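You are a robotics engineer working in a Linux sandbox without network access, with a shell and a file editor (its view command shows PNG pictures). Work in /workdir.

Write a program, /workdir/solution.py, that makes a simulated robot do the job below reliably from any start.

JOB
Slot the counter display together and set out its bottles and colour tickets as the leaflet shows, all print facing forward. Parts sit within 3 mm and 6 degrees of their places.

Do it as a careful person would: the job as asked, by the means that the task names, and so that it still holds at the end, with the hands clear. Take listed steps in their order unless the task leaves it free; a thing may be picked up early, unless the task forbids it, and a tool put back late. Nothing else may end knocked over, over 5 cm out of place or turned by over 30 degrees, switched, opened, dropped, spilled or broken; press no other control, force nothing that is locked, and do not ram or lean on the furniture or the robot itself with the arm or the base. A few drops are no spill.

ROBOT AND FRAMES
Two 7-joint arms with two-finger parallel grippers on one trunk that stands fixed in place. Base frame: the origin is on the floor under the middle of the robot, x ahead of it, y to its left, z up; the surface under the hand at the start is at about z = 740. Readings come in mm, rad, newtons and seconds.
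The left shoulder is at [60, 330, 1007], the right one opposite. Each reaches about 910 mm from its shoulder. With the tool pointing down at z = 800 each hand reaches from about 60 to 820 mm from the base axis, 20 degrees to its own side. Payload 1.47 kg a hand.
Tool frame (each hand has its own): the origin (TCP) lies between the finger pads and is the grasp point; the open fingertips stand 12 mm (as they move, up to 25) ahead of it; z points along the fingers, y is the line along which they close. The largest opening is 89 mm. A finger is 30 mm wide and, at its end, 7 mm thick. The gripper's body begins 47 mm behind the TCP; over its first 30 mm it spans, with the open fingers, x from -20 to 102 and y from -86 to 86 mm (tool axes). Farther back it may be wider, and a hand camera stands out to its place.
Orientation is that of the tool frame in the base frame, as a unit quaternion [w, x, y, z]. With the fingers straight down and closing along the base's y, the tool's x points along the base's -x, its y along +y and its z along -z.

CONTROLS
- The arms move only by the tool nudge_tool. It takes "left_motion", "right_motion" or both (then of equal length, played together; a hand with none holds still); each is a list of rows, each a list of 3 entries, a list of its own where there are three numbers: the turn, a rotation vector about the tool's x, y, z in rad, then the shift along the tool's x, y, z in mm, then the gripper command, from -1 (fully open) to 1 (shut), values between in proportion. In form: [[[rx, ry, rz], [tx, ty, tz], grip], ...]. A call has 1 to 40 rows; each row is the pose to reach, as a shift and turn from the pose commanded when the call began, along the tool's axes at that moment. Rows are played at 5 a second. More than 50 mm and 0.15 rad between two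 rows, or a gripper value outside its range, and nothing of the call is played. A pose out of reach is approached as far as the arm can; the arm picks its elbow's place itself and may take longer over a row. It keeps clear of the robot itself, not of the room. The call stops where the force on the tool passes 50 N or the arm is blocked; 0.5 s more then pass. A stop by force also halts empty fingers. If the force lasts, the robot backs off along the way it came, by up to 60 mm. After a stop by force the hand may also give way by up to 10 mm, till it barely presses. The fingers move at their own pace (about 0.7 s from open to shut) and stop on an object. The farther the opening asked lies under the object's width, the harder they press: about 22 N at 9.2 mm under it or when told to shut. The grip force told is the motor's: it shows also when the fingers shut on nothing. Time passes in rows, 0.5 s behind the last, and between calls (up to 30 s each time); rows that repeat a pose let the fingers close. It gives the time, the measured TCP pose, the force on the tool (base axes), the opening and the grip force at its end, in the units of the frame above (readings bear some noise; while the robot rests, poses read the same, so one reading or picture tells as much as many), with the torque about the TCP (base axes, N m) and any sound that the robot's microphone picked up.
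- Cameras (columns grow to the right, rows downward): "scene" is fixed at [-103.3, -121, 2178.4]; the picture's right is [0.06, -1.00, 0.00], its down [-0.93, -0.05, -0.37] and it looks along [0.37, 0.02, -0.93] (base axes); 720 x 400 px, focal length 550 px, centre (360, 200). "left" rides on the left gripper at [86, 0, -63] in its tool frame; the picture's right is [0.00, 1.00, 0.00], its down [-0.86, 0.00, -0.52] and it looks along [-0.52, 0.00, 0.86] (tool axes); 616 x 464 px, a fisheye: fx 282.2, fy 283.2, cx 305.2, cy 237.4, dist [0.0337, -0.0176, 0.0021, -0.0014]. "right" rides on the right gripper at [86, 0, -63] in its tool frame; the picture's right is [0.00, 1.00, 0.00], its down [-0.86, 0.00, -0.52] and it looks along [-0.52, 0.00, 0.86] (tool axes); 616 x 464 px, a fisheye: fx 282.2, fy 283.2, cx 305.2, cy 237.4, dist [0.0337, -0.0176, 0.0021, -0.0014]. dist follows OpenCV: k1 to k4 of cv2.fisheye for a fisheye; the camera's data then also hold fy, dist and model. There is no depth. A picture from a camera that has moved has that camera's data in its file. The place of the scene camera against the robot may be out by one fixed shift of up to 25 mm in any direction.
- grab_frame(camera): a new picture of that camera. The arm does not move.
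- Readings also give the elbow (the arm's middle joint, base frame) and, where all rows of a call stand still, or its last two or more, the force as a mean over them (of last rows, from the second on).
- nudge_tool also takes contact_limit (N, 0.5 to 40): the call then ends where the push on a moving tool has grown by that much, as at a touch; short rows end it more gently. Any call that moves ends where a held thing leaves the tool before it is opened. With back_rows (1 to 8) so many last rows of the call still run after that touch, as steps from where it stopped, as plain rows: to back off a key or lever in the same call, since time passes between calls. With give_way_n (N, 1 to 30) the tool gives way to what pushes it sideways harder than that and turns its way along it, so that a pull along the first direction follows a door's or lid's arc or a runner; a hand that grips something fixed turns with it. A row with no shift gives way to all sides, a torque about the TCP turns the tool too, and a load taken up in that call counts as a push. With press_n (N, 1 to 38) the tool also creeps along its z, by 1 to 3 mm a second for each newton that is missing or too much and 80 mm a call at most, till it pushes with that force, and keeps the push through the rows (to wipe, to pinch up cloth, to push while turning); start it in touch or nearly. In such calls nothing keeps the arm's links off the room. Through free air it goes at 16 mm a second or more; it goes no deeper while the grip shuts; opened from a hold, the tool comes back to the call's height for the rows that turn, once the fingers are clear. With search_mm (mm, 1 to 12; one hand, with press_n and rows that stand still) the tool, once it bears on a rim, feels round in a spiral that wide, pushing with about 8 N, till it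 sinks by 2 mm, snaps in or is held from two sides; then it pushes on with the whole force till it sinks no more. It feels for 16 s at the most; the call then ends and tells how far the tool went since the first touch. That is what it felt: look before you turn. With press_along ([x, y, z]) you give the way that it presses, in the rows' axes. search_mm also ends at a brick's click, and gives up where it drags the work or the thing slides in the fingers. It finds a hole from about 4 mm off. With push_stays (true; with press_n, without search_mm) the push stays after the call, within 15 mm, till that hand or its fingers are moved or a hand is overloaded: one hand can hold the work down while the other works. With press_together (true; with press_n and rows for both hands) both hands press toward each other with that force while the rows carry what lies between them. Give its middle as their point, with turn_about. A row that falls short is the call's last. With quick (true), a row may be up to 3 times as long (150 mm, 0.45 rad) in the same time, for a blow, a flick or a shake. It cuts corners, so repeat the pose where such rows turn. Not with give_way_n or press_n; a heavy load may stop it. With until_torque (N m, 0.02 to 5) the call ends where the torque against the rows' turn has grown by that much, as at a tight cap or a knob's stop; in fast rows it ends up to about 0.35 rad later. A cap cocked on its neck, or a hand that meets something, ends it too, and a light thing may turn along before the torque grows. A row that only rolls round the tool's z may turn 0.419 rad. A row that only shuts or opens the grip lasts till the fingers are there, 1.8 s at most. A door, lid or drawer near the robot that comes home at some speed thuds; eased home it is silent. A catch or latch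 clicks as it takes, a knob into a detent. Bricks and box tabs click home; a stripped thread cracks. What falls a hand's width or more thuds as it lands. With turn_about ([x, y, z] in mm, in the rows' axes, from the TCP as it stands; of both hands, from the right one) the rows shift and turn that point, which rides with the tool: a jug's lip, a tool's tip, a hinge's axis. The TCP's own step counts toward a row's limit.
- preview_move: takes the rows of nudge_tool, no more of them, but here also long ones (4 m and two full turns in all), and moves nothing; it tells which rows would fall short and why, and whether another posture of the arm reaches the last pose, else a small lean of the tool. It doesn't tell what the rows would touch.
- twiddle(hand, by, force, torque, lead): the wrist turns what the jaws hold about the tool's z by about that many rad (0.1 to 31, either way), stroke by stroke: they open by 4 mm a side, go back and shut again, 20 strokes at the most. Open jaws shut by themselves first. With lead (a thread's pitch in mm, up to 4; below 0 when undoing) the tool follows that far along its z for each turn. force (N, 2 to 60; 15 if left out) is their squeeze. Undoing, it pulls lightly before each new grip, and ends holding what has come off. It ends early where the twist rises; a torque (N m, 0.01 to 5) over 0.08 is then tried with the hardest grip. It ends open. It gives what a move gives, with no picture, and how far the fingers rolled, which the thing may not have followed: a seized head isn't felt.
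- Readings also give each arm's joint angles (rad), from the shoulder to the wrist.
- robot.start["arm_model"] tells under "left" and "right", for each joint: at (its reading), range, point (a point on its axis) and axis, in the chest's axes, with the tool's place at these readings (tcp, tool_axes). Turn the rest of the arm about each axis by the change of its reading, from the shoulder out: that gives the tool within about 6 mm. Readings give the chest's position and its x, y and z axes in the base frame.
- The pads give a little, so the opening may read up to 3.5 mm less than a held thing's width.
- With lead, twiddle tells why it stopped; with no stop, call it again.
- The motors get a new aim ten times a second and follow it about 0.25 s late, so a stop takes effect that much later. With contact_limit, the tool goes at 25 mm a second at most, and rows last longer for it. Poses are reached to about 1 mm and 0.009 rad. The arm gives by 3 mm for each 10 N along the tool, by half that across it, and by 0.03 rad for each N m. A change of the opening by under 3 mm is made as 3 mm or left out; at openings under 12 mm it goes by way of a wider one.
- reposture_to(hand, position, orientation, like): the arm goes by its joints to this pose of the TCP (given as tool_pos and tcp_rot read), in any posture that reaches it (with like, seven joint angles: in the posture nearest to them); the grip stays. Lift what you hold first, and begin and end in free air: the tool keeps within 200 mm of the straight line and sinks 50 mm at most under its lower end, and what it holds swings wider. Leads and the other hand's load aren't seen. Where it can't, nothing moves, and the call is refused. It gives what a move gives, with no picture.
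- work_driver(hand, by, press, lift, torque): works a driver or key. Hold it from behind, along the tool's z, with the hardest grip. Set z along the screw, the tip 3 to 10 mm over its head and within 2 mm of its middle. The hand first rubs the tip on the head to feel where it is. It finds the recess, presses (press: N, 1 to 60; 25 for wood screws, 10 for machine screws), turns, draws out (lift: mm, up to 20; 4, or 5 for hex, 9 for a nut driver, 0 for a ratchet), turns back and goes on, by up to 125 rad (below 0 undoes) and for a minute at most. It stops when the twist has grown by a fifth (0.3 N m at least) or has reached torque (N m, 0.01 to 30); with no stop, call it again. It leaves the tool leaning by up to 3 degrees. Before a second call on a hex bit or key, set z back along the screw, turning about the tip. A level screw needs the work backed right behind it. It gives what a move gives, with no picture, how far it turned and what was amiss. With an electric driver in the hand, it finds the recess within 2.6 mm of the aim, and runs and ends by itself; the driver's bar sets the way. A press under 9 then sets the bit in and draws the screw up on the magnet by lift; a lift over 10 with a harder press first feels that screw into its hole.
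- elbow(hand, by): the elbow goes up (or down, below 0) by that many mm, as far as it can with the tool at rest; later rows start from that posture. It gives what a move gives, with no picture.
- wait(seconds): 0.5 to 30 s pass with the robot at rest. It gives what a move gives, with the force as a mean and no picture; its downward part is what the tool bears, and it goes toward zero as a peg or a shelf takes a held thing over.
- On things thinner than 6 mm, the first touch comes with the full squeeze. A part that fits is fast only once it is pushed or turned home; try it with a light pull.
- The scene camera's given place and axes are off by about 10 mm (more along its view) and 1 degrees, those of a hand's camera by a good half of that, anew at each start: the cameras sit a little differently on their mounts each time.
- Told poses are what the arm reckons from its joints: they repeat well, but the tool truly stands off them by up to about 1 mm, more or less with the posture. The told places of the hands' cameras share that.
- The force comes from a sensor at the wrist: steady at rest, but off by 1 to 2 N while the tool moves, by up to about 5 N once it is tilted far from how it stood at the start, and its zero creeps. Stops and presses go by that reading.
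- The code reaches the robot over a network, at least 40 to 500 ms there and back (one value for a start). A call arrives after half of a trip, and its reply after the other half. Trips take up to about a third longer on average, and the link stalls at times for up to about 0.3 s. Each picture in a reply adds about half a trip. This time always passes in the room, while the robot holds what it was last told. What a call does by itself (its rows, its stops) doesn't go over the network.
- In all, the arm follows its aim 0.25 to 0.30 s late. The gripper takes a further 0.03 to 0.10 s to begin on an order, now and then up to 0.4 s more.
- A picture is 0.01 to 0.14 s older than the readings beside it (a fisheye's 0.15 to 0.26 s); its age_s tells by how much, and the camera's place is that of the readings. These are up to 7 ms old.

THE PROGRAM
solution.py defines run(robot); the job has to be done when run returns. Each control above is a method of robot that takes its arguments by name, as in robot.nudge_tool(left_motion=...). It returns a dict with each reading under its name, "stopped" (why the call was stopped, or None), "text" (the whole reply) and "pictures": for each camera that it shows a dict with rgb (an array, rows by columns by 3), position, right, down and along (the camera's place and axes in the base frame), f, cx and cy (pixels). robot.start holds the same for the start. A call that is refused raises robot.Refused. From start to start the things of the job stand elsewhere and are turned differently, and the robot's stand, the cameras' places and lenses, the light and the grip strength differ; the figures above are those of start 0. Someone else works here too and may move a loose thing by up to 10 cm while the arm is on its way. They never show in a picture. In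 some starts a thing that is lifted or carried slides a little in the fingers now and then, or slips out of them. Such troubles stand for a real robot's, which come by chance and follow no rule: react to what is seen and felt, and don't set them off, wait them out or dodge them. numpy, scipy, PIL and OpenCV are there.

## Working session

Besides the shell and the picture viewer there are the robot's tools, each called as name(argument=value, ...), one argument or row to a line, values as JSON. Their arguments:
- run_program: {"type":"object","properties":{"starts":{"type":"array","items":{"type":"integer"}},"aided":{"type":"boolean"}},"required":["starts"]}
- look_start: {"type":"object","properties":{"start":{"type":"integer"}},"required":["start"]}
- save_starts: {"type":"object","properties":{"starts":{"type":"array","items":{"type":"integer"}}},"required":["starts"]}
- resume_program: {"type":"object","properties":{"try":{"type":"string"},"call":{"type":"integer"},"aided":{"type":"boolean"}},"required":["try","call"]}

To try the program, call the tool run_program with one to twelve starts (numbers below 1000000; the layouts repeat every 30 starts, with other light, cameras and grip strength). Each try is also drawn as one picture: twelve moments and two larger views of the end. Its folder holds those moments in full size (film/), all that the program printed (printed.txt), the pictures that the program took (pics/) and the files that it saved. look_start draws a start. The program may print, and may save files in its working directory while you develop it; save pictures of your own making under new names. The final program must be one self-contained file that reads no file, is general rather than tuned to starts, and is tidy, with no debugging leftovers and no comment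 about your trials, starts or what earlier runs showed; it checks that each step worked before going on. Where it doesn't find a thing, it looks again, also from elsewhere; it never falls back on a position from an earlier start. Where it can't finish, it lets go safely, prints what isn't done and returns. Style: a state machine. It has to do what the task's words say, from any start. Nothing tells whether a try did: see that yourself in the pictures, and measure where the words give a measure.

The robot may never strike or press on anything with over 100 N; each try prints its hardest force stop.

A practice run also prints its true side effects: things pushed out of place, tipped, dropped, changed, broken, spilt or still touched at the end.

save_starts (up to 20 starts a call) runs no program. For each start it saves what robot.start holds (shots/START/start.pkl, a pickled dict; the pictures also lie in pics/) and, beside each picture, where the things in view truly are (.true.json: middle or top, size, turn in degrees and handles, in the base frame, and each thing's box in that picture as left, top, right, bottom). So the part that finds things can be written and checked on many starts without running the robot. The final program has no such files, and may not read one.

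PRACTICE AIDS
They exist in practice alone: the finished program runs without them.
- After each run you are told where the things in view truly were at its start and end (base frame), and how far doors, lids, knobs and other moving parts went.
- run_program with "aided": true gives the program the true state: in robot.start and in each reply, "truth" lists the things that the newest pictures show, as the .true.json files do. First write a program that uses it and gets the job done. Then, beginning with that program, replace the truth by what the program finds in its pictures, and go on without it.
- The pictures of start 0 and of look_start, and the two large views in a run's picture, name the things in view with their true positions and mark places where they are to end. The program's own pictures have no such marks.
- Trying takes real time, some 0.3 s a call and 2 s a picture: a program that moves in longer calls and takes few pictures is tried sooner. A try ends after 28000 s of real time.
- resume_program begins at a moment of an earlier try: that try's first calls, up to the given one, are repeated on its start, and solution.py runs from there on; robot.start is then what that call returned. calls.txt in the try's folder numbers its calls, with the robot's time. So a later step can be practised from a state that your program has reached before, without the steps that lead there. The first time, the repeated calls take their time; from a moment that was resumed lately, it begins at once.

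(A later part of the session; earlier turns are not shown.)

```bash
cd /workdir; cat src/d_plan.py
```

```text
# ---------------------------------------------------------------- places and grasps

MOST_TRIES = 9


class Place:
    """Where a thing goes: its seat in the base's frame, and the things that take it there.

    stages are the heights over the seat at which it has to find its way into something, each with
    the direction in which it can miss: 'x', 'y' or 'xy'. entry is the point of each side panel that
    it meets first. step is its turn in the job; a place without one only serves for the time being.
    """

    def __init__(self, thing, seat, stages, takers=(), entry=None, step=0):
        self.thing, self.seat, self.stages, self.takers, self.entry = thing, seat, stages, takers, entry
        self.step, self.final, self.depth = step, step > 0, stages[0][0] if stages else 0
        self.tries, self.put_off, self.revived = 0 if step else 1, 0, False

    def revive(self):
        """Allows a few more tries."""
        self.tries, self.put_off = min(self.tries, MOST_TRIES - 3), min(self.put_off, 2)
        self.thing.given_up, self.revived = False, True

    def goal(self, base):
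        """The seat as the takers stand now."""
        nominal = base.pose @ self.seat
        if self.entry:
            left, right = (carried(inverse(nominal) @ panel.pose, self.entry) for panel in self.takers)
            middle = (left + right) / 2
            yaw = np.degrees(np.arctan2(right[0] - left[0], left[1] - right[1]))
            return nominal @ shift(middle[0], middle[1], middle[2] - self.depth) @ turn('z', yaw)
        if self.takers and self.takers[0].kind == 'tier':
            pockets = carried(self.takers[0].pose, [(0, y, 12 - POCKET_DEPTH) for y in COLUMNS])
            nominal[:3, 3] = pockets[np.linalg.norm(pockets - nominal[:3, 3], axis=1).argmin()]
        return nominal

    def misfit(self, base):
        """How far the thing is from its seat, in mm and in degrees."""
        off = inverse(base.pose @ self.seat) @ self.thing.pose
        period = 360 / len(spins(self.thing))
        twist = abs((heading(off) + period / 2) % period - period / 2) if period > 90 else 0
        axis = np.array([(0, 0, 0), (0, 0, self.thing.shape.height / 2)])
        return np.linalg.norm(carried(off, axis) - axis, axis=1).min(), max(twist, np.degrees(np.arccos(min(1, off[2, 2]))))

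    def is_filled(self, base):
        distance, angle = self.misfit(base)
        return distance < 2.8 and angle < 5.5


class Grasp:
    """A way to hold a thing: the arm, the tool's pose on the thing, and the poses at both ends.

    spin is the thing's turn about its upright at the goal, or None if the grasp only serves to hand it over.
    An odd grasp is none of those by which the thing is usually carried.
    """

    def __init__(self, arm, cost, grip, width, opening, odd, tilt=0, spin=None):
        self.arm, self.cost, self.grip, self.width, self.opening = arm, cost, grip, width, opening
        self.odd, self.tilt, self.spin = odd, tilt, spin

    def taking(self, thing):
        return thing.pose @ self.grip @ turn('x', self.tilt)

    def way(self, thing):
        """The direction from which the hand comes to take the thing."""
        return -self.taking(thing)[:3, 2] if thing.astray else UP

    def hand(self, opening, *distances):
        """The hand's boxes on the thing, drawn back by each of the distances."""
        return joined(*[placed(backed(self.grip, distance), hand_boxes(opening)) for distance in distances])

    def stand_off(self, thing, other):
        """How far the hand has to draw back to be well clear of the thing and of the other grasp's hand."""
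        both = joined(thing.shape.boxes, other.hand(other.width, 0))
        return next((far for far in range(40, 150, 10) if clearance(self.hand(self.opening, far), both) >= 22), 150)

    def giving(self, goal):
        return goal @ turn('z', self.spin) @ self.grip


def pinch(point, yaw, lean, width):
    """The tool's pose with the pads on the vertical through point, their lowest corner level with it."""
    pose = attitude(yaw, lean)
    along = -np.clip(lean, -45, 45) / 5
    corner = min((pose[:3, :3] @ [x - along, 0, 0])[2] for x in (-15, 15))
    return frame(np.array(point, float) - [0, 0, corner]) @ pose @ shift(-along, 0, -tip_length(width))


def hold_cost(thing, grip, width):
    """How badly the pads hold a plate: little of it between them, or its weight far to one side."""
    pads = np.array([(x, 0, tip_length(width) - z) for x in around(12, 6) for z in np.arange(3, 38, 6)])
    touching = carried(grip, pads)
    touching = touching[inside(touching, thing.shape.boxes)]
    if len(touching) < 9 or clearance(placed(grip, hand_boxes(width)[8:]), thing.shape.boxes) < 4:
        return np.inf
    lever = np.linalg.norm((touching.mean(0) - thing.shape.middle)[:2])
    return (len(pads) / len(touching) - 1) + (lever / 40) ** 2


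def grips(thing):
    """Yields (cost, tool's pose on the thing, width there, opening to come and go with)."""
    height, leans = thing.shape.height, (0, 10, -10, 20, -20, 30, -30, 40, 50, 60, 72, 85)
    if thing.kind in ('panel', 'strip'):
        if thing.kind == 'panel':
            width, yaws, points = 6, (0, 180), [(x, 0, z) for x in (-2, 10, 22) for z in (46, 58)]
        else:
            bites = {32: (26, 22, 14), 44: (32, 25, 14), 160: (40, 55, 28)}[round(height)]
            width, yaws, points = 4, (90, 270), [(0, y, height - bite) for y in around(75, 15) for bite in bites]
        for point, yaw, lean in itertools.product(points, yaws, leans):
            grip = pinch(point, yaw, lean, width)
            yield hold_cost(thing, grip, width) + (lean / 30) ** 2, grip, width, width + (22 if height > 150 else 14)
    elif thing.kind == 'tier':
        inner = np.sqrt(POCKET_RADIUS[thing.colour] ** 2 - 15 ** 2)
        for side, y, yaw in itertools.product((-1, 1), COLUMNS, (90, 270)):
            yield (y / 50) ** 2, pinch((side * (25 + inner) / 2, y, 12.8 - POCKET_DEPTH), yaw, 0, 25 - inner), 25 - inner, 33 - inner
    elif thing.kind == 'ticket':
        for x, (yaw, lean) in itertools.product((-3, -8), ((0, -8), (0, -14), (0, -22), (180, 30), (180, 40))):
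            yield (lean / 25) ** 2 + (x / 8) ** 2, pinch((x, 0, TICKET_DEPTH + 3), yaw, lean, 34), 34, 42
    else:
        for yaw, lean in itertools.product(range(0, 360, 15), (0, 12, -12, 22, -22, 32, 42, 52)):
            grip = pinch((0, 0, height - CAP_HEIGHT), yaw, lean, 2 * CAP_RADIUS)
            yield ((lean - 12) / 30) ** 2, grip, 2 * CAP_RADIUS, 2 * CAP_RADIUS + 16


def body_grips(bottle):
    """Grips on a bottle's body, like those of grips(); the best come from the side that is on top."""
    up, width = np.degrees(np.arctan2(bottle.pose[2, 1], bottle.pose[2, 0])), bottle.diameter
    for share, aside, (yaw, sign), lean in itertools.product(
            (.3, .55, .65), range(0, 360, 60), ((0, 1), (180, -1)), (45, 55, 65, 73, 80, 88, 110, 135)):
        past = (11 - 15 * abs(np.cos(np.radians(lean)))) / np.sin(np.radians(lean))
        grip = shift(0, 0, share * bottle.shape.height) @ attitude(up + aside + yaw, sign * lean) @ shift(0, 0, past - tip_length(width))
        yield (min(lean, 90) / 60) ** 2 + 1 - share + bool(aside), grip, width, width + 18


@functools.cache
def side_grips(shape):
    """Grips from all sides, by the faces or from edge to edge, like those of grips(); across the edges also aslant."""
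    found, pads = [], np.array([(x, 0, tip_length(18) - z) for x in around(17.5, 2.5) for z in np.arange(-2.25, 38, 1.5)])
    proper = (abs(pads[:, 0]) < 14) & (pads[:, 2] < tip_length(18))
    flats = SIDES[abs(SIDES[:, shape.half.argmin(), 2]) > .5]
    for side, slant in [*itertools.product(SIDES, [0]), *itertools.product(flats, (-24, 24))]:
        side = shift(0, 0, shape.height / 2) @ side @ turn('x', slant)
        boxes = placed(inverse(side), shape.boxes)
        low, high = boxes[:, 0] - extents(boxes), boxes[:, 0] + extents(boxes)
        depths = {max(high[:, 2].max() - bite, low[:, 2].min() + .6) for bite in ((99,) if slant else (12, 28, 45))}
        for x, z, lean in itertools.product(np.linspace(low[:, 0].min(), high[:, 0].max(), 11), depths, (0, 20, -20, 40, -40)):
            points = carried(pinch((x, 0, z), 0, lean, 18), pads)
            over = ((points[:, None] >= low) & (points[:, None] <= high))[..., ::2].all(2)
            near, far = low[over.any(0), 1].min(initial=999), high[over.any(0), 1].max(initial=-999)
            patch = points[proper & (over & (low[:, 1] < near + .5)).any(1) & (over & (high[:, 1] > far - .5)).any(1), ::2]
            if len(patch) >= 5 and far - near < 72:
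                grip, width = side @ pinch((x, (near + far) / 2, z), 0, lean, far - near), far - near
                if clearance(placed(grip, joined(hand_boxes(width + 16), hand_boxes(width + 1)[8:])), shape.boxes) > 3:
                    lever = np.linalg.norm(patch.mean(0) - carried(inverse(side), shape.middle)[::2])
                    strain = shape.weight * lever / np.linalg.norm(patch - patch.mean(0), axis=1).mean()
                    found.append((25 / len(patch) + (strain / (3 if slant else 9)) ** 2 + (lean / 35) ** 2 + abs(slant) / 4, grip, width, width + 16))
    return found


def spins(thing):
    """Turns about its own upright that leave a thing looking the same."""
    return {'bottle': range(0, 360, 15), 'tier': (0, 180)}.get(thing.kind, (0,))


def perch(arm, pose, height, obstacles, opening, gap, way=UP):
    """A pose about height over another, a little to the front if need be, with room all round; or None."""
    for back, more in ((0, 0), (18, 0), (0, 25), (18, 25), (0, 60), (0, 110)):
        there = arm.eased(shift(-back, 0, 0) @ raised(pose, height + more, way))
        if arm.strain(there) < np.inf and arm.gap(there, obstacles, opening) >= gap:
            return there
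    return None


class Planner:
    """Finds the least awkward grasps that are in reach and have room, both at a thing and at its goal."""

    def __init__(self, arms, place, goal, obstacles):
        self.arms, self.thing, self.goal, self.depth, self.obstacles = arms, place.thing, goal, place.depth, obstacles
        thing, self.known = self.thing, {}
        self.grips = [(*grip, False) for grip in grips(thing) if grip[0] < np.inf]
        if thing.astray or thing.lies():
            self.grips += [(*grip, True) for grip in (body_grips(thing) if thing.kind == 'bottle' else side_grips(thing.shape))]
        self.costs, self.poses, _, _, odd = map(np.array, zip(*self.grips))
        self.no_start = np.where(~odd & (thing.kind == 'bottle' and thing.lies()), np.inf, 0)
        self.no_end = np.where(odd & (place.final or thing.kind in ('panel', 'strip')), np.inf, 0)

    def grasp(self, arm, index, cost, tilt=0, spin=None):
        return Grasp(arm, self.costs[index] + cost, *self.grips[index][1:], tilt, spin)

    def reach(self, arm, poses, lift):
        measure = arm.effort if self.thing.astray else arm.strain
        return np.maximum(measure(poses), measure(raised(poses, lift))) + (np.maximum(0, -arm.side * poses[:, 1, 3]) / 130) ** 2

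    def take_costs(self, arm):
        """How awkward each grip is at the thing, and the tilt that makes it least so."""
        tilts = np.array({'strip': (0, 2, -2, 4, -4), 'tier': (0, 3, -3, 6, -6, 10, -10)}.get(self.thing.kind, (0,)))
        tilts = tilts[:1] if self.thing.astray else tilts
        costs = np.array([self.reach(arm, self.thing.pose @ self.poses @ turn('x', tilt), 14) + abs(tilt) for tilt in tilts]) / 2
        return costs.min(0) + self.no_start, tilts[costs.argmin(0)]

    def give_costs(self, arm, spin):
        return self.reach(arm, self.goal @ turn('z', spin) @ self.poses, self.depth + 18) + self.no_end

    def tightness(self, arm, pose, opening, way=UP):
        """How little room a hand has on its way to a pose; where it feels its way, it may touch at the end."""
        key = arm, pose.round(1).tobytes(), opening, way is UP
            around_it = joined(self.obstacles, *[grown(other.boxes(other.rest), 30) for other in self.arms if other is not arm])
            gaps = [clearance(arm.boxes(raised(pose, height, way), opening), around_it) for height in (0, 16, 34) + (6,) * (way is not UP)]
            possible = min(gaps) >= (-2.5 if way is UP else -1) and arm.strain(arm.eased(raised(pose, 50, way))) < np.inf
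            self.known[key] = (max(0, 7 - min(gaps[way is not UP:])) / 2) ** 2 if possible else np.inf

    def room_to_take(self, grasp):
        return self.tightness(grasp.arm, grasp.taking(self.thing), grasp.opening, grasp.way(self.thing))

    def room_to_give(self, grasp):
        return self.tightness(grasp.arm, grasp.giving(self.goal), grasp.width + 5)

    def direct(self, count):
        """The best grasps that bring the thing to its goal with one hand."""
        options, best = [], []
        for arm in self.arms:
            takes, tilts = self.take_costs(arm)
            for spin in spins(self.thing):
                costs = takes + self.give_costs(arm, spin)
                options += [self.grasp(arm, k, costs[k], tilts[k], spin) for k in np.nonzero(costs < np.inf)[0]]
        for grasp in options:
            grasp.cost += abs(wrapped(heading(grasp.giving(self.goal)) - heading(grasp.taking(self.thing)))) / 150
        for grasp in sorted(options, key=lambda grasp: grasp.cost):
            if len(best) >= count and grasp.cost >= best[count - 1].cost:
                break
            grasp.cost += self.room_to_give(grasp)
            grasp.cost += self.room_to_take(grasp) if grasp.cost < np.inf else 0
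            if grasp.cost < np.inf:
                best = sorted(best + [grasp], key=lambda grasp: grasp.cost)
        return best[:count]

    def offers(self):
        """For each arm, easy poses in which to hold a thing out, and how awkward they are; low ones count as better."""
        chance, offers = np.random.default_rng(0), {}
        for arm in self.arms:
            poses = np.tile(np.eye(4), (20000, 1, 1))
            poses[:, :3, :3] = Rotation.from_quat(chance.normal(size=(20000, 4))).as_matrix()
            poses[:, :3, 3] = chance.uniform((340, -140, 860), (640, 140, 1100), (20000, 3))
            poses[0] = arm.pose
            costs = np.maximum(arm.effort(poses), arm.effort(backed(poses, 55))) + (poses[:, 2, 3] - 860) / 100
            costs[0] -= 2
            offers[arm] = poses[costs < 7], costs[costs < 7]
        return offers

    def meeting(self, giver, taker, bound=np.inf):
        """How awkward it is to pass the thing from one grasp to another, and the thing's best pose for it."""
        gap = clearance(giver.hand(giver.width, 0), taker.hand(taker.opening, 0, 25))
        gap = min(gap, clearance(giver.hand(giver.width + 10, 0, 25), taker.hand(taker.width, 0))) if gap > 2 else gap
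        if gap <= 2:
            return np.inf, None
        poses, costs = self.offers[giver.arm]
        poses = poses @ inverse(giver.grip)
        costs = costs + taker.arm.effort(poses @ taker.grip) + (max(0, 14 - gap) / 5) ** 2
        best = costs.argsort()[:min(8, (costs < bound).sum())]
        ways = [(grasp, grasp.stand_off(self.thing, other)) for grasp, other in ((giver, taker), (taker, giver)) if len(best)]
        for k in best:
            if all(grasp.arm.effort(backed(poses[k] @ grasp.grip, far)) < 9 for grasp, far in ways):
                one, two = ([grasp.arm.boxes(backed(poses[k] @ grasp.grip, back), grasp.opening) for back in (0, far)] for grasp, far in ways)
                pairs = (one[0], two[0]), (one[0], two[1]), (one[1], two[0])
                if (clearance(joined(*one, *two, placed(poses[k], self.thing.shape.boxes)), self.obstacles) > 24
                        and all(min(clearance(a[-5:], b), clearance(a, b[-5:])) > 25 for a, b in pairs)):
                    return costs[k], poses[k]
        return np.inf, None

    def relays(self, count, held=None):
        """The best chains of grasps that bring the thing to its goal from hand to hand, by a random search."""
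        chance, best, draws = np.random.default_rng(0), [], 2000

        def drawn(arm, costs, turns=(None,)):
            odds = np.exp(-(self.costs + costs) / 2.5).ravel()
            picks = chance.choice(len(odds), draws, p=odds / odds.sum()) if odds.any() else ()
            grasps = {k: self.grasp(arm, k % len(self.costs), costs.flat[k], 0, turns[k // len(self.costs)]) for k in set(picks)}
            return [grasps[k] for k in picks]

        for length, arms in itertools.product((2, 3), (self.arms, self.arms[::-1])):
            if held and held.arm is not arms[0] or length == 3 and best and best[0][0] < 18:
                continue
            last, turns = arms[1 - length % 2], spins(self.thing)
            firsts = [held] * draws if held else drawn(arms[0], self.take_costs(arms[0])[0])
            middles = [drawn(arms[1], 0 * self.costs)] * (length - 2)
            lasts = drawn(last, np.array([self.give_costs(last, spin) for spin in turns]), turns)
            for chain in dict.fromkeys(zip(firsts, *middles, lasts)):
                cost, bound = sum(grasp.cost for grasp in chain) + 3 * (length - 2), best[count - 1][0] if len(best) >= count else 50
                cost += self.room_to_take(chain[0]) if cost < bound and not held else 0
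                cost += self.room_to_give(chain[-1]) if cost < bound else 0
                for giver, taker in zip(chain, chain[1:]):
                    cost += self.meeting(giver, taker, bound - cost)[0] if cost < bound else 0
                if cost < bound:
                    best = sorted(best + [(cost, chain)], key=lambda result: result[0])
        DEV.relays(best[:count])  #DEV
        return [chain for _, chain in best[:count]]


def viewpoints(arm, focus, azimuth, slope, distance, roll=None):
    """Tool poses whose camera sees the focus, best first: looking along azimuth, slope degrees down."""
    wish = carried(turn('z', azimuth) @ turn('y', slope), (1, 0, 0))
    roll, leeway, options = (arm.posture(arm.pose)[3], 150, []) if roll is None else (roll, 12, [])
    for yaw, lean in itertools.product(range(0, 360, 15), (-48, -36, -24, -12, 0, 15, 30, 45, 60)):
        pose = attitude(yaw, lean)
        for aside, dip in itertools.product((0, -22, 22), (-15, 3)):
            ray = carried(pose @ turn('y', dip) @ turn('x', aside), (0, 0, 1))
            off = np.degrees(np.arccos(min(1, ray @ wish)))
            for scale in (1, 1.25, 1.55, 1.95) if off < 42 else ():
                there = frame(focus - ray * distance * scale - pose[:3, :3] @ CAMERA_PLACE) @ pose
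                options.append(((off / 14) ** 2 + (aside / 30) ** 2 + .4 * (dip > 0) + 4 * (scale - 1), there))
    costs, poses = map(np.array, zip(*options))
    costs += 2.5 * arm.strain(poses) + abs(arm.posture(poses)[3] - roll) / leeway
    return poses[costs.argsort()[:np.isfinite(costs).sum()]]
```

```bash
cd /workdir; sed -n 1,400p src/e_job.py
```

```text
# ---------------------------------------------------------------- the job

# How far off a thing may be before it is fitted: shifts and turns in its own frame.
FIXED = np.array([.01, .01, .01, 1e-5, 1e-5, 1e-5])
FIRM = np.array([.8, .8, .8, .01, .01, .01])
LOOSE = np.array([4, 4, 4, .04, .04, .04])
RESTING = {'panel': (4, 1.5, .7, .04, .004, .01), 'strip': (1, 4, .7, .003, .04, .006),
           'tier': (5, 5, 1, .01, .005, .04), 'bottle': (5, 5, 1, .006, .006, .001),
           'ticket': (.6, 4, .6, .01, .06, .03), 'lying': (1, 5, 5, .1, .02, .001)}
SEATED = {'panel': (.5, .4, .4, .025, .002, .005), 'tier': (.6, 1.5, .6, .003, .01, .004)}
HOLDER_STAGES = {'panel': [(10, 'y')], 'strip': [(10, 'x')], 'ticket': [(10, 'x')]}
SLIDING = np.array([3, .5, 4, .006, .05, .005])
MOST_TROUBLES, SEAT_PLAY, PLAIN, SURE = 60, 3.3, .68, .78


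def probes(ways):
    """Offsets (x, y) to try when a thing does not go in."""
    steps = [(0, 0)]
    for size in (1, 2, 3.2) if ways == 'x' else (.7, 1.4, 2.1):
        steps += [(s * size, 0) for s in (1, -1) if 'x' in ways] + [(0, s * size) for s in (1, -1) if 'y' in ways]
        steps += [(s * size * .8, t * size * .8) for s in (1, -1) for t in (1, -1) if ways == 'xy' and size < 1]
    return np.array(steps)


class Job:
    """The state machine: each state is a method that returns the next state."""

    def __init__(self, robot):
        self.link = Link(robot)
        self.left, self.right = self.arms = Arm(self.link, 'left'), Arm(self.link, 'right')
        self.base, self.room = Thing('base', 'base', base_shape(), 'white'), None
        self.things, self.places = [], []
        self.wanted, self.place, self.grasp, self.origin, self.target = None, None, None, None, None
        self.troubles, self.reviews, self.idle_torque = 0, 0, 0.
        panels = [self.add(1, Thing(f'{name} side panel', 'panel', panel_shape(), 'teal'), (PANEL_X, y, -12), [(12, 'xy')])
                  for name, y in (('left', SIDE), ('right', -SIDE))]
        for step, name, height, colour, x, top, notch, line_of_print in (
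                (2, 'middle rail', 32, 'green', -20.5, 46, 30, None), (2, 'rear rail', 32, 'green', 39.5, 82, 66, None),
                (2, 'front sign', 44, 'pink', -70, 46, 30, (30, 80, 4.5)), (3, 'header sign', 160, 'pink', 66.5, 142, 111.8, (141, 80, 7))):
            self.add(step, Thing(name, 'strip', strip_shape(height, colour), colour, lettering=line_of_print), (PANEL_X + x, 0, notch - 28),
                     [(top - notch + 16, 'y'), (top - notch, 'x')], panels, (x, 0, top))
        self.sign, self.header = self.things[-2:]
        tiers = {colour: self.add(step, Thing(f'{colour} tier', 'tier', tier_shape(colour), colour), (PANEL_X + x, 0, top - 12),
                                  [(18, 'xy')], panels, (x, 0, top + 18))
                 for step, colour, x, top in ((4, 'cream', -37.5, 46), (5, 'gold', 22.5, 82))}
        for step, size, radius, height, tier, x, top in ((6, 'tall', 18.5, 127, 'gold', 22.5, 82), (7, 'small', 16, 104, 'cream', -37.5, 46)):
            for colour, y in zip(ORDER, COLUMNS):
                self.add(step, Thing(f'{size} {colour} bottle', 'bottle', bottle_shape(radius, height, colour), colour, 2 * radius),
                         (PANEL_X + x, y, top - POCKET_DEPTH), [(POCKET_DEPTH, 'xy')], [tiers[tier]])
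        for colour, y in zip(ORDER, COLUMNS):
            self.add(8, Thing(f'{colour} ticket', 'ticket', ticket_shape(colour), colour, lettering=(22, 11, 3)),
                     (TICKET_X, y, -TICKET_DEPTH), [(TICKET_DEPTH, 'x')])

    def add(self, step, thing, seat, *more):
        self.things.append(thing)
        self.places.append(Place(thing, shift(*seat), *more, step=step))
        return thing

    def run(self, state):
        while state:
            DEV.state(self, state)  #DEV
            try:
                state = state()
            except Trouble as trouble:
                DEV.note('TROUBLE', trouble)  #DEV
                self.troubles += 1
                state = self.recover if self.troubles < MOST_TROUBLES else self.stop

    # ---- the room

    def other(self, arm):
        return self.right if arm is self.left else self.left

    def place_of(self, thing):
        return self.places[self.things.index(thing)]

    def missing(self):
        """What has to be looked for; pale things come last, since glare makes others look like them."""
        things = [thing for thing in self.things if thing.pose is None and not thing.given_up]
        return sorted(things, key=lambda thing: thing.colour in ('white', 'cream'))

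    def solids(self, *but):
        """The things of the kit that are known, and their holders."""
        things = [thing.boxes() for thing in [self.base, *self.things] if thing.pose is not None and thing not in but]
        return joined(*things, placed(self.room, HOLDERS))

    def obstacles(self, *but):
        """What a hand must keep clear of; where a missing thing may be counts as filled."""
        if self.room is None:
            return blocks((150, 1200, -900, 900, 700, 1010), (-900, 1200, -900, -520, 0, 1600))
        room, missing = [MAT, TABLE, WALL, LEAFLET, CLOTH], self.missing()
        if any(thing.kind in ('bottle', 'panel') or thing.last_pose is not None for thing in missing):
            room.append(blocks((-247, 450, -678, 680, TABLE_Z, 125)))
        if self.header in missing:
            room.append(blocks((-40, 130, 140, 440, TABLE_Z, 145)))
        return joined(self.solids(*but, *[arm.load for arm in self.arms]), placed(self.room, joined(*room)))

    def body(self, arm):
        return joined(arm.boxes(), *([arm.load.boxes()] if arm.load else []))

    def surroundings(self, arm, margin=20):
        return joined(self.obstacles(), grown(self.body(self.other(arm)), margin))

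    def planner(self, place):
        return Planner(self.arms, place, place.goal(self.base), self.obstacles(place.thing))

    def make_room(self, arm, poses):
        """Sends the other hand home if it is near one of the poses. Returns whether it is out of their way."""
        def gap():
            return min(clearance(arm.boxes(pose), self.other(arm).boxes(), 70) for pose in poses)

        if gap() < 70:
            self.go_home(self.other(arm))
        return gap() > 15

    def travel(self, arm, goal, opening=None):
        """Takes a hand to a pose, sending the other one home if it is in the way. Returns whether there was a way."""
        if arm.gap(goal, self.other(arm).boxes(), opening) > 20 and arm.go(goal, self.surroundings(arm), opening):
            return True
        self.go_home(self.other(arm))
        return arm.gap(goal, self.other(arm).boxes(), opening) > 12 and arm.go(goal, self.surroundings(arm, 10), opening)

    def go_home(self, arm):
        """Takes an empty hand to its rest if there is a way, if need be after the other hand."""
        def went(arm):
            return not arm.load and (apart(arm.pose, arm.rest)[0] < 10 or arm.go(arm.rest, self.surroundings(arm, 5)))

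        return went(arm) or not arm.load and went(self.other(arm)) and went(arm)

    # ---- looking

    def snap(self, *arms):
        self.link.call('wait', seconds=.5)
        robot = joined(*[arm.boxes() for arm in self.arms])
        views = [View(self.link.call('grab_frame', camera=arm.name)['pictures'][arm.name], arm.camera, robot) for arm in arms]
        DEV.views(views)  #DEV
        return views

    def look(self, arm, focus, azimuth, slope, distance, roll=None, screens=joined()):
        """A picture of the focus from about the wished direction, in a list that is empty if there is no way there."""
        obstacles, screens, tried = self.surroundings(arm), joined(screens, self.other(arm).boxes()[12:]), 0
        for pose in viewpoints(arm, focus, azimuth, slope, distance, roll)[:600]:
            if not hidden(carried(pose, CAMERA_PLACE), np.array([focus]), screens)[0] and arm.gap(pose, obstacles) >= 22:
                if arm.go(pose, obstacles):
                    return self.snap(arm)
                tried += 1
                if tried > 5:
                    break
        return []

    def tour(self, arm, sights):
        """Pictures of points of the work place, each given with its direction and distance."""
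        self.go_home(self.other(arm))
        return [view for point, *how in sights for view in self.look(arm, carried(self.room, point), *how)]

    def look_round(self, point, distance):
        """Pictures of a point from above and from several sides, by the hands that are near enough."""
        arms = sorted(self.arms, key=lambda arm: np.linalg.norm(arm.shoulder - point))
        arms, local = arms[:1 + (np.linalg.norm(arms[1].shoulder - point) < 900)], carried(inverse(self.room), point)
        sights = [[(0, 82), (45, 50), (-45, 50)], [(0, 55), (-50, 45)]]
        return [view for arm, ways in list(zip(arms, sights))[::-1]
                for view in self.tour(arm, [(local, arm.bearing(point) + arm.side * aside, slope, distance) for aside, slope in ways])]

    def floored(self, points):
        """Points of the work place, each put on whatever is there to lie on."""
        points = points * [1, 1, 0] + [0, 0, TABLE_Z]
        for boxes, height in ((MAT, MAT_Z), (self.base.shape.boxes, 0)):
            points[inside(points * [1, 1, 0] + boxes[0, 0] * [0, 0, 1], grown(boxes, 12)), 2] = height
        return points

    def below(self, point):
        """The point of the table under a point."""
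        return carried(self.room, carried(inverse(self.room), point) * [1, 1, 0] + TABLE_Z * UP)

    def ground(self, xs, ys):
        """Points of a grid over the work place, but not behind the leaflet."""
        points = self.floored(lattice(np.eye(4), xs, ys)[:, :3, 3])
        return points[(points[:, 0] < 200) | (points[:, 1] > -140)]

    def grounded(self, thing):
        """The thing's pose, set on the ground if it is nearly there."""
        middle = carried(inverse(self.room), thing.middle())
        above = middle[2] - self.floored(middle[None])[0, 2] - (thing.diameter / 2 if thing.lies() else thing.shape.middle[2])
        return raised(thing.pose, -above * (abs(above) < 10))

    def scattered(self, thing, views, step, attitudes):
        """Poses all over the table in which the thing would show its colour."""
        points = self.ground(np.arange(-245, 300, step), np.arange(-670, 560, step))
        middle = carried(attitudes[0], thing.shape.middle)
        points = points[tinted(views, thing.colour, carried(self.room, points + [0, 0, middle[2]]))]
        poses = np.tile(np.array(attitudes)[:, None], (1, len(points), 1, 1))
        poses[..., :3, 3] += points
        return self.room @ poses.reshape(-1, 4, 4)

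    def guesses(self, thing, views, fallen):
        """Yields sets of poses that the thing may have, with their coarseness; fallen adds the lying ones."""
        if thing.kind == 'bottle':
            yield self.scattered(thing, views, 4, [np.eye(4)]), 3.5
            if fallen:
                lying = shift(0, 0, thing.diameter / 2) @ turn('y', 90) @ shift(0, 0, -thing.shape.height / 2)
                yield self.scattered(thing, views, 6, [turn('z', yaw) @ lying for yaw in range(0, 180, 12)]), 5
        elif thing.kind == 'tier':
            yield self.scattered(thing, views, 7, [turn('z', yaw) for yaw in range(-90, 90, 4)]), 6
        else:
            holders, xs, ys, attitudes = {
                'panel': (PANEL_HOLDERS, around(30, 3), [0], [turn('x', lean) for lean in (-4, -2, 0, 2, 4)]),
                'strip': (STRIP_HOLDERS, [0], around(36, 3), [turn('y', lean) for lean in (-5, -3, -1.5, 0, 1.5, 3, 5)]),
                'ticket': (TICKET_HOLDERS, [0], around(8, 2), [turn('y', lean) for lean in (-6, 0, 6)])}[thing.kind]
            taken = [other.pose[:3, 3] for other in self.things if other.pose is not None and other.kind == thing.kind]
            for holder in (self.room @ holder for holder in holders):
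                if not any((abs(carried(inverse(holder), foot)) < (max(xs) + 8, max(ys) + 8, 8)).all() for foot in taken):
                    yield lattice(holder, xs, ys, attitudes), 2
        place = self.place_of(thing)
        if place.tries and all(taker.done for taker in place.takers):
            heights = [shift(0, 0, height) for height in range(0, round(place.depth) + 4, 2)]
            yield lattice(place.goal(self.base), [0], around(30 if place.entry else 0, 3), heights), 2

    def best_fit(self, thing, views, options, anchors=None):
        """Fits the thing from each option (seed, doubt, pivot), and leaves it at the best.

        The first option is favoured, and so is its attitude. Returns the share of the outline that was found.
        """
        results, start = [], {other: other.pose for other in anchors or {}}
        for seed, doubt, pivot in options:
            for other, pose in {**start, thing: seed}.items():
                other.pose = pose
            doubts = {**(anchors or {}), thing: np.array(doubt)}
            hits, count = fit(views, doubts, self.solids, pivots={thing: pivot})[thing]
            twist = 90 - abs(90 - apart(thing.pose, options[0][0])[1])
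            score = hits - .4 * count - (5 + .03 * count) * bool(results) - (twist / 3) ** 2
            if not results or share_of(hits, count) > results[0][1] + .04:
                results.append((score, share_of(hits, count), {other: other.pose for other in doubts}))
        _, share, poses = max(results, key=lambda result: result[0])
        for other, pose in poses.items():
            other.pose = pose
        return share

    def confirm(self, thing, views):
        """Measures again a thing that should be about where it was. Returns the share of its outline found."""
        if thing.astray:
            return self.best_fit(thing, views, [(thing.pose, 2 * FIRM, thing.pose)])
        doubt = np.array(RESTING['lying' if thing.lies() else thing.kind], float)
        if abs(carried(inverse(self.room), thing.pose[:3, 3])[2] - MAT_Z) > 10 and thing.kind != 'bottle':
            doubt = np.maximum(doubt, FIRM)
        seeds = [thing.pose]
        if thing.kind in ('panel', 'strip'):
            leans = [thing.pose @ turn('x' if thing.kind == 'panel' else 'y', lean) for lean in around(8, .5)]
            seeds += likeliest(views, thing, np.array(leans), 2, self.solids(thing), 1)
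        share = self.best_fit(thing, views, [(seed, doubt, seed) for seed in seeds])
        if thing.kind in ('tier', 'bottle'):
            seeds = [self.grounded(thing)]
            if thing.kind == 'tier' or thing.lies():
                length, middle = np.eye(3)[2 if thing.lies() else 1], frame(thing.middle())
                for spin in (0, 180) if thing.lies() else (0,):
                    slides = [middle @ turn('z', spin) @ inverse(middle) @ seeds[0] @ frame(length * step) for step in around(36, 2)]
                    seeds += likeliest(views, thing, np.array(slides), 2, self.solids(thing), 2)
            share = self.best_fit(thing, views, [(seed, doubt, seed) for seed in seeds])
        return share

    def orient(self, thing, views):
        """Of the poses in which a fallen thing looks much the same, gives it the one that its outline and print agree with."""
        def agreement(pose):
            thing.pose = pose
            hits, count = fit(views, {thing: FIRM}, self.solids, (2.5, 2))[thing]
            return hits - .4 * count

        quarters = range(0, 360, 90) if thing.kind == 'ticket' else (0,)
        same, flipped = thing.turned(np.eye(4), turn('y', 180))
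        thing.pose = flipped if thing.kind not in ('panel', 'ticket') and agreement(flipped) > agreement(same) + 2 else same
        if thing.lettering:
            poses = thing.turned(*[turn('z', face) @ turn('x', quarter) for face in (0, 180) for quarter in quarters])
            plain = [lettering(views, thing, pose, self.solids(thing)) for pose in poses]
            DEV.note('print', thing.name, [value and round(100 * value) for value in plain])  #DEV
            unseen = .05 if thing.kind == 'ticket' else .03
            thing.pose = poses[np.argmax([(unseen if value is None else value) + .005 * (k == 0) for k, value in enumerate(plain)])]

    def twins(self, thing, margin):
        """Boxes round the other things of a thing's colour."""
        return grown(joined(*[other.boxes() for other in self.things
                              if other is not thing and other.pose is not None and other.colour == thing.colour]), margin)

    def supports(self, thing):
        return joined(self.solids(thing), placed(self.room, joined(MAT, TABLE)))

    def fit_fallen(self, thing, views, poses):
        """Fits a thing of any attitude near the best of the poses, without the edges that may be those of its twins.

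        Returns the share of its outline that was found, marked down if it would float.
        """
        results, screens = [(0, 0, None)], joined(self.solids(thing), self.twins(thing, 3.5))
        for thing.pose in homed(views, thing, poses, screens, 4) if len(poses) else ():
            self.orient(thing, views)
            hits, count = fit(views, {thing: LOOSE}, lambda thing: screens)[thing]
            hits *= 1 - .5 * ramp(clearance(thing.boxes(), self.supports(thing)), 5, 15)
            results.append((hits - .4 * count, share_of(hits, count), thing.pose))
        _, share, thing.pose = max(results, key=lambda result: result[0])
        return share

    def locate(self, thing, views, enough, span):
        """Searches the views for a thing whose place is not known; enough is the share of outline needed.

        With a span it may also be lying, and within that of its last place it may have fallen in any way.
        """
        found, others = [(0, None, False)], self.solids(thing)
        for poses, depth in self.guesses(thing, views, span > 0):
            seeds = likeliest(views, thing, poses, depth, others, 20 if depth > 2 else 1)
            for seed in [seed for seed in seeds if clearance(placed(seed, thing.shape.core), others) > -5][:4]:
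                if max(result[0] for result in found) < SURE:
                    thing.pose = seed
                    found.append((self.confirm(thing, views), thing.pose, False))
                    thing.pose = None
            if max(result[0] for result in found) > PLAIN:
                break
        if span and thing.last_pose is not None and max(result[0] for result in found) < SURE:
            barred = joined(grown(others, 3), placed(self.room, joined(LEAFLET, *[CLOTH] * (thing.colour == 'teal'))))
            poses = tumbled(views, thing, self.below(thing.last_place()), span, self.supports(thing), self.twins(thing, 1.5), barred)
            found.append((self.fit_fallen(thing, views, poses) - .06, thing.pose, True))
        share, pose, astray = max(found, key=lambda result: result[0])
        thing.pose, thing.astray = (pose, astray) if share > enough else (None, False)
        if share > enough:
            thing.vouched = thing.last_pose is not None and np.linalg.norm(thing.middle() - thing.last_place()) < 4
        DEV.found(self, thing, [round(f[0], 2) * (-1) ** f[2] for f in found[1:]]) if span or share > enough else 0  #DEV

    def locate_missing(self, views, enough, span=130):
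        """Takes first what is plainly there, so that it cannot be mistaken for the rest."""
        for thing in self.missing():
            self.locate(thing, views, PLAIN if thing.last_pose is None else SURE, 0)
        for thing in self.missing():
            self.locate(thing, views, enough, span)

    def take_stock(self, views, enough, span):
        """Notes what has gone and what is there; a fallen thing counts as found only after a closer look."""
        sought = self.missing()
        DEV.dump(self, 'stock', views, sought)  #DEV
        self.locate_missing(views, enough, span)
        unfound = self.missing()
        self.recheck([thing for thing in self.things if thing not in sought], views)
        if self.missing() != unfound:
            sought += [thing for thing in self.missing() if thing not in sought]
            self.locate_missing(views, enough, span)
        for thing in sought:
            if thing.astray:
                closer = views[-4:] + self.look_round(thing.middle(), 220)
                before = thing.pose  #DEV
                share = self.fit_fallen(thing, closer, np.array([thing.pose]))
                DEV.fitted(self, 'close', closer, [thing], share, before) if share else 0  #DEV
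                thing.vouched = thing.astray = share > .62
                thing.pose = thing.pose if thing.astray else None

    def recheck(self, things, views):
        """Marks as missing the things that the views should show where they were last seen, and do not."""
        for thing in things:
            if thing.pose is not None and not thing.vouched:
                pose = thing.pose
                hits, count = fit(views, {thing: LOOSE / 2}, self.solids, (4, 2.5, 2))[thing]
                thing.pose = pose
                if count > 30 and hits < .25 * count:
                    DEV.note('NOTE gone', thing.name, round(hits), count)  #DEV
                    thing.lose()

    def anchors(self):
        """The base and the things that take the present one, set back into their seats: they tie the views to the display."""
        for taker in self.place.takers:
            seat = self.place_of(taker).goal(self.base)
            off = inverse(seat) @ taker.pose
            taker.pose = seat @ (turn('x', np.degrees(off[2, 1])) if taker.kind == 'panel' else shift(0, off[1, 3], 0))
        return {self.base: FIXED, **{taker: np.array(SEATED[taker.kind]) for taker in self.place.takers}}

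    def read_marks(self, views):
        """Gives each colour the column that the base marks with it."""
        marks = carried(self.base.pose, [[(MARK_X, y + along, 0) for along in around(12, 4)] for y in COLUMNS])
        seen = {colour: np.zeros(len(COLUMNS)) for colour in ORDER}
        for view, colour in itertools.product(views, ORDER):
            match = view.match(colour) * (view.rgb.mean(2) if colour == 'white' else 1)
            seen[colour] += (sample(match, view.project(marks)) * view.shows(view.project(marks))).mean(1)
        order = max(itertools.permutations(ORDER), key=lambda order: sum(seen[colour][k] for k, colour in enumerate(order)) + (order == ORDER))
        DEV.note('marks' if order == ORDER else 'NOTE marks', order, {colour: seen[colour].round(1) for colour in ORDER})  #DEV
        for place in self.places:
            if place.thing.kind in ('bottle', 'ticket'):
                place.seat[1, 3] = COLUMNS[order.index(place.thing.colour)]

    # ---- states: getting ready

    def raise_arms(self):
        for arm in self.arms:
            arm.asked_opening = 30
            self.link.call('elbow', hand=arm.name, by=300)
            arm.play(line(arm.pose, raised(arm.pose, max(0, arm.rest[2, 3] - arm.pose[2, 3])), 20))
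        for arm in self.arms:
            arm.straighten(arm.rest)
        return self.find_base

    def spot_base(self, view, near, span, step):
        """The base's pose by one view alone, within span of a pose; None if it is not plainly seen."""
        poses = lattice(near, around(span, step), around(span, step), [turn('z', .55 * step * k) for k in range(-2, 3)])
        found = [(PLAIN, None)]
        for seed in likeliest([view], self.base, poses, .9 * step, joined(), 3):
            if step > 5:
```

```bash
cd /workdir; sed -n 400,890p src/e_job.py | cut -c1-220 | head -260
```

```text
            if step > 5:
                seed = self.spot_base(view, seed, 24, 4)
            if seed is not None:
                self.base.pose, doubts = seed, {self.base: np.array([15, 15, 6, .004, .004, .08])}
                found.append((share_of(*fit([view], doubts, lambda thing: joined(), (8, 5, 3, 2))[self.base]), self.base.pose))
        DEV.note('base', step, [round(r[0], 2) for r in found[1:]]) if step > 5 else 0  #DEV
        return max(found, key=lambda result: result[0])[1]

    def find_base(self):
        self.room = None
        for arm in self.arms:
            arm.camera.mount = np.eye(4)
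        sights = [(self.left, 580, 50), (self.right, 580, 50), (self.left, 480, 150), (self.right, 680, -100)]
        for arm, x, y in np.roll(sights, -self.troubles, 0):
            focus = np.array([x, y, 766.])
            for view in self.look(arm, focus, arm.bearing(focus), 62, 420):
                self.room = self.base.pose = self.spot_base(view, frame(focus), 250, 10)
            if self.room is not None:
                return self.survey
            self.go_home(arm)
        print('the base was not found')
        return self.stop

    def survey(self):
        """Calibrates both cameras on the base, at first without the ticket slots, which are much like the marks by them.

        Then it finds every part.
        """
        close, wide = [], []
        for arm, sights in ((self.left, [((-160, 0, 0), -20, 52, 260), ((-60, 290, 0), 0, 52, 320), ((0, 290, 0), -30, 78, 340)]),
                            (self.right, [((-140, -60, 0), 30, 55, 280), ((20, -200, 50), 50, 45, 300),
                                          ((-90, -280, 20), 10, 80, 340), ((-40, -460, 0), -10, 68, 340)])):
            bearing = arm.bearing(self.room[:3, 3])
            close += self.tour(arm, [((0, 0, 0), bearing, slope, distance, 180 - arm.side * roll) for slope, distance, roll in
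                                     ((72, 270, -90), (55, 260, -10), (80, 300, 70), (55, 250, 130))])
            wide += self.tour(arm, sights)
        spotted = [self.spot_base(view, self.room, 32, 4) for view in close]
        self.base.pose = screw(np.median([unscrew(pose) for pose in spotted + [self.room] if pose is not None], axis=0))
        doubts = {self.base: np.array([8, 8, 5, .002, .002, .02])}
        for self.base.shape, reaches in ((base_shape(columns=()), (14, 9, 6, 4, 3, 2)), (base_shape(), (2, 2))):
            share = share_of(*fit(close + wide, doubts, lambda thing: joined(), reaches, mounts=True)[self.base])
        if share < .75:
            raise Trouble('the cameras do not agree on the base')
        self.room = self.base.pose
        self.locate_missing(wide, .55)
        fit(close + wide, doubts, self.solids, (2, 2), mounts=True)
        self.room = self.base.pose
        DEV.calibrated(self, share, close, wide)  #DEV
        self.read_marks(close)
        return self.choose

    def search(self):
        """Looks for what is missing: where it was last, and then from further places each time."""
        right = [((-90, -280, 20), 10, 78, 340), ((-60, -520, 0), -20, 75, 300), ((-40, -480, 0), -30, 50, 300)]
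        left = [((-90, 280, 0), 0, 75, 340), ((40, 300, 0), -10, 58, 320), ((50, 290, 0), 180, 78, 300), ((-120, 40, 0), -30, 62, 300)]
        far = [((200, 250, 0), -10, 60, 300), ((180, 0, 0), -30, 62, 320), ((60, 480, 0), 20, 65, 320)]
        middle = [((-120, -60, 0), 30, 62, 300), ((150, -150, 0), 20, 65, 320), ((0, 0, 0), 40, 70, 320)]
        rounds, first, views = [(self.right, right), (self.right, middle), (self.left, left), (self.left, far)], self.missing()[0], []
        if first.kind in ('strip', 'tier'):
            rounds = rounds[2:] + rounds[1::-1]
        for thing in self.missing():
            if thing.pose is None and thing.last_pose is not None:
                self.take_stock(self.look_round(self.below(thing.last_place()), 300), .55, 130)
        for (arm, sights), enough in zip(rounds * 2, (.55, .5, .5, .5, .45, .42, .42)):
            if self.missing():
                views = views[-3:] * (enough < .5) + self.tour(arm, sights)
                self.take_stock(views, enough, 260)
        for thing in self.missing():
            print(f'the {thing.name} was not found')
            thing.given_up = True
        return self.choose

    # ---- states: one thing

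    def choose(self):
        """Takes up the next step of the leaflet, or what has to come before it; what was given up is tried again a step later."""
        if self.missing():
            return self.search
        for place in self.places:
            if place.thing.pose is not None and place.tries and not place.thing.done:
                place.thing.done = place.is_filled(self.base)
        todo = [place for place in self.places if not place.thing.done and not place.thing.given_up
                and all(taker.done for taker in place.takers)]
        if not todo:
            return self.review
        for place in self.places:
            if place.thing.given_up and not place.revived and place.step < todo[0].step - 1:
                place.revive()
                return self.choose
        strewn = [place.thing for place in self.places if place.thing.pose is not None and place.misfit(self.base)[0] > 20
                  and clearance(place.thing.boxes(), placed(self.base.pose, DISPLAY)) < 0]
        self.wanted = place = min((place for place in todo if place.step == todo[0].step), key=lambda place: (
            place.tries // 3 + place.put_off, place.thing not in strewn, place.thing.astray or place.thing.lies()))
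        thing, place.tries = place.thing, place.tries + 1
        if place.tries > MOST_TRIES or place.put_off > 3:
            thing.given_up = True
            return self.choose
        first = [(other, 0) for other in self.loose() if other in strewn]
        if thing is self.sign and not thing.astray and self.header in self.loose() and self.room_between(self.header) < 45:
            first.append((self.header, 45))
        if thing.kind == 'bottle' and thing.lies() or thing.astray and place.put_off % 2 == (thing.kind != 'ticket'):
            first.append((thing, -np.inf))
        self.place = next(filter(None, itertools.starmap(self.spare_place, first)), place)
        return self.approach

    def room_between(self, other, pose=None):
        """The gap between the wanted thing and another, where that is or at a pose."""
        return clearance(placed(other.pose if pose is None else pose, other.shape.boxes), self.wanted.thing.boxes(), 85)

    def loose(self):
        """The other things that are still to be placed, those nearest to the wanted one first."""
        return sorted((place.thing for place in self.places if place is not self.wanted and place.thing.pose is not None
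                       and not place.thing.given_up and place.misfit(self.base)[0] > 20), key=self.room_between)

    def spare_place(self, thing, distance):
        """The free holder or spot of the mat, some distance from the wanted thing, where a thing is easiest to set down; or None."""
        def is_free(spot):
            boxes = placed(spot, thing.shape.boxes)
            others = joined(*[other.boxes() for other in self.things if other.pose is not None and other is not thing])
            roomy = clearance(boxes, others) >= 3 if holders else clearance(boxes, self.solids(thing), 45) >= 45
            return roomy and self.room_between(thing, spot) >= distance

        holders = {'panel': PANEL_HOLDERS, 'strip': STRIP_HOLDERS, 'ticket': TICKET_HOLDERS}.get(thing.kind)
        spots = holders or [shift(*point) for point in self.ground(np.arange(-190, 150, 45), np.arange(-400, 401, 45)) if point[2] == MAT_Z]
        spots = sorted(filter(is_free, (self.room @ spot for spot in spots)), key=lambda spot: np.linalg.norm(spot[:3, 3] - thing.middle()))
        places = [Place(thing, inverse(self.base.pose) @ spot, HOLDER_STAGES.get(thing.kind, [])) for spot in spots[:25]]
        costs = [min([grasp.cost for grasp in self.planner(place).direct(1)], default=np.inf) for place in places]
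        return places[np.argmin(costs)] if places and (min(costs) < np.inf or thing.astray or thing.lies()) else None

    def approach(self):
        """Brings a hand to the thing, and makes sure that it and its neighbours are still there."""
        thing, goal, planner = self.place.thing, self.place.goal(self.base), self.planner(self.place)
        skipped = 3 * ((self.wanted.tries - self.wanted.put_off - 1) // 2)
        grasps = planner.direct(6 + skipped)
        if thing.astray or thing.lies():
            grasps = [grasp for grasp in grasps if grasp.cost < 18 or not thing.astray]
            grasps += [chain[0] for chain in planner.relays(6 + skipped)] if len(grasps) < 6 + skipped else []
        for grasp in grasps[skipped:] + grasps[:skipped]:
            arm, poses = grasp.arm, [grasp.taking(thing)] + ([] if grasp.spin is None else [grasp.giving(goal)])
            hover = perch(arm, poses[0], 50, self.obstacles(), grasp.opening, 10, grasp.way(thing))
            if hover is not None and self.make_room(arm, poses):
                DEV.plan(self, grasp, goal, grasps)  #DEV
                if self.travel(arm, hover, grasp.opening):
                    break
        else:
            return self.make_way
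        self.grasp, views, before = grasp, self.snap(arm), thing.pose
        share = self.confirm(thing, views)
        DEV.fitted(self, 'hover', views, [thing], share, before)  #DEV
        if share < .35:
            thing.pose = before
            if not thing.vouched:
                thing.lose()
        self.recheck([other for other in self.things if other is not thing and not other.done and other.pose is not None
                      and np.linalg.norm(other.middle() - hover[:3, 3]) < 260], views)
        if self.missing() or apart(thing.pose, before)[0] > 8 or self.place.final and self.place.is_filled(self.base):
            return self.choose
        return self.take

    def make_way(self):
        """Deals with a thing that cannot be grasped.

        The others of its step go first. Then a neighbour is set aside, then any grip will do, and then it is looked at afresh.
        """
        thing = self.place.thing
        DEV.note('NOTE no grasp', thing.name)  #DEV
        if self.wanted.put_off:
            near = [(other, max(45, self.room_between(other) + 15)) for other in self.loose() if self.room_between(other) < 70]
            spare = self.place is self.wanted and next(filter(None, itertools.starmap(self.spare_place, near)), None)
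            if spare:
                self.place = spare
                return self.approach
            if not thing.astray:
                thing.astray = True
                return self.approach
            thing.lose()
        self.wanted.put_off += 1
        return self.choose

    def take(self):
        """Shuts the fingers on the thing and lifts it; at a fallen one they first feel for what it lies on."""
        thing, grasp, arm = self.place.thing, self.grasp, self.grasp.arm
        pose, way, thing.vouched = grasp.taking(thing), grasp.way(thing), False
        if arm.feel(arm.eased(raised(pose, 32, way)), 4, 5) or arm.feel(raised(pose, 12, way), 3, 4):
            return self.back_off
        if arm.feel(*((raised(pose, -2.5, way), 3, 1.5) if thing.astray else (pose, 3, 3))):
            DEV.note('floor', (arm.pose - pose)[:3, 3] @ way)  #DEV
            if (arm.pose - pose)[:3, 3] @ way > (5 if thing.astray else 3.5):
                return self.back_off
            pose = raised(arm.aim, max(0, tip_length(grasp.width) - tip_length(grasp.opening) - .4), way)
        arm.set_fingers(0, pose)
        DEV.note('closed', arm.read('opening'), grasp.width, arm.read('wrist_force'))  #DEV
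        if abs(arm.read('opening') - grasp.width + 1) > 3.5:
            return self.back_off
        self.origin, others = thing.pose, self.solids(thing)
        lift = next((height for height in range(14, 70, 6) if clearance(placed(raised(thing.pose, height), thing.shape.boxes), others) > 3), 14)
        arm.load, arm.grip, arm.width = thing, grasp.grip, arm.read('opening')
        if arm.feel(raised(pose, lift), 10, 4) and arm.feel(raised(pose, lift), 18, 2):
            arm.feel(pose, 3, 2)
            arm.load = None
            return self.back_off
        return self.carry

    def back_off(self):
        """Leaves a thing that could not be taken, to look at it afresh."""
        DEV.note('NOTE back off', self.place.thing.name)  #DEV
        arm = self.grasp.arm
        arm.set_fingers(self.grasp.opening)
        if self.place.thing.astray:
            arm.feel(arm.eased(backed(arm.aim, 40)), 10, 4)
        self.rise(arm)
        self.place.thing.lose()
        return self.choose

    def rise(self, arm):
        """Feels a hand's way up into free air."""
        arm.sag = 0
        for _ in range(6):
            if arm.gap(arm.pose, self.obstacles()) > 8 or arm.feel(arm.eased(raised(arm.aim, 18)), 10, 4):
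                break

    def hold_out(self):
        """Brings the held thing to where the other hand can take it. Returns the grasp for that hand."""
        giver, planner = self.grasp.arm, self.planner(self.place)
        self.grasp.grip, self.grasp.cost = giver.grip, 0
        chains = planner.relays(4 + self.place.tries, self.grasp)
        for chain in chains[self.place.tries // 2:] + chains[:self.place.tries // 2]:
            pose = planner.meeting(*chain[:2])[1] @ giver.grip
            if max(apart(pose, giver.pose)) < .5 or self.travel(giver, pose):
                return chain[1]
        raise Trouble(f'there is no way to hand the {self.place.thing.name} over')

    def present(self):
        """Shows the thing to the other hand, which is to take it by a better grip."""
        giver, thing = self.grasp.arm, self.place.thing
        taker, thing.astray, giver.sag = self.other(giver), True, SAG / 2
        self.go_home(taker)
        self.hold_out()
        focus, distance = thing.middle(), 150 + thing.shape.half.max()
        views = self.snap(giver) + [view for aside, slope in ((-35, 55), (35, 35)) for view in self.look(
            taker, focus, taker.bearing(focus) + aside, slope, distance, screens=joined(self.solids(thing)))]
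        if self.measure_held(views) > .35:
            self.orient(thing, views)
            giver.grip = inverse(thing.pose) @ giver.pose
        thing.pose, giver.sag = giver.pose @ inverse(giver.grip), 0
        return self.receive

    def receive(self):
        """The free hand takes hold; the other one lets go only when it has."""
        giver, thing = self.grasp.arm, self.place.thing
        taker, grasp = self.other(giver), self.hold_out()
        hover, retreat = backed(thing.pose @ grasp.grip, grasp.stand_off(thing, self.grasp)), self.grasp.stand_off(thing, grasp)
        if not taker.go(hover, self.surroundings(taker, 8), grasp.opening):
            raise Trouble(f'the {taker.name} hand does not get to the {thing.name}')
        taker.settle(hover)
        if self.best_fit(thing, self.snap(*self.arms), [(thing.pose, 1.5 * FIRM, giver.pose)]) > .35:
            giver.grip = inverse(thing.pose) @ giver.pose
        pose = giver.pose @ inverse(giver.grip) @ grasp.grip
        met = taker.feel(backed(pose, 30), 3, 5) or taker.feel(pose, 3, 3)
        if not met or apart(taker.pose, pose)[0] < 3:
```

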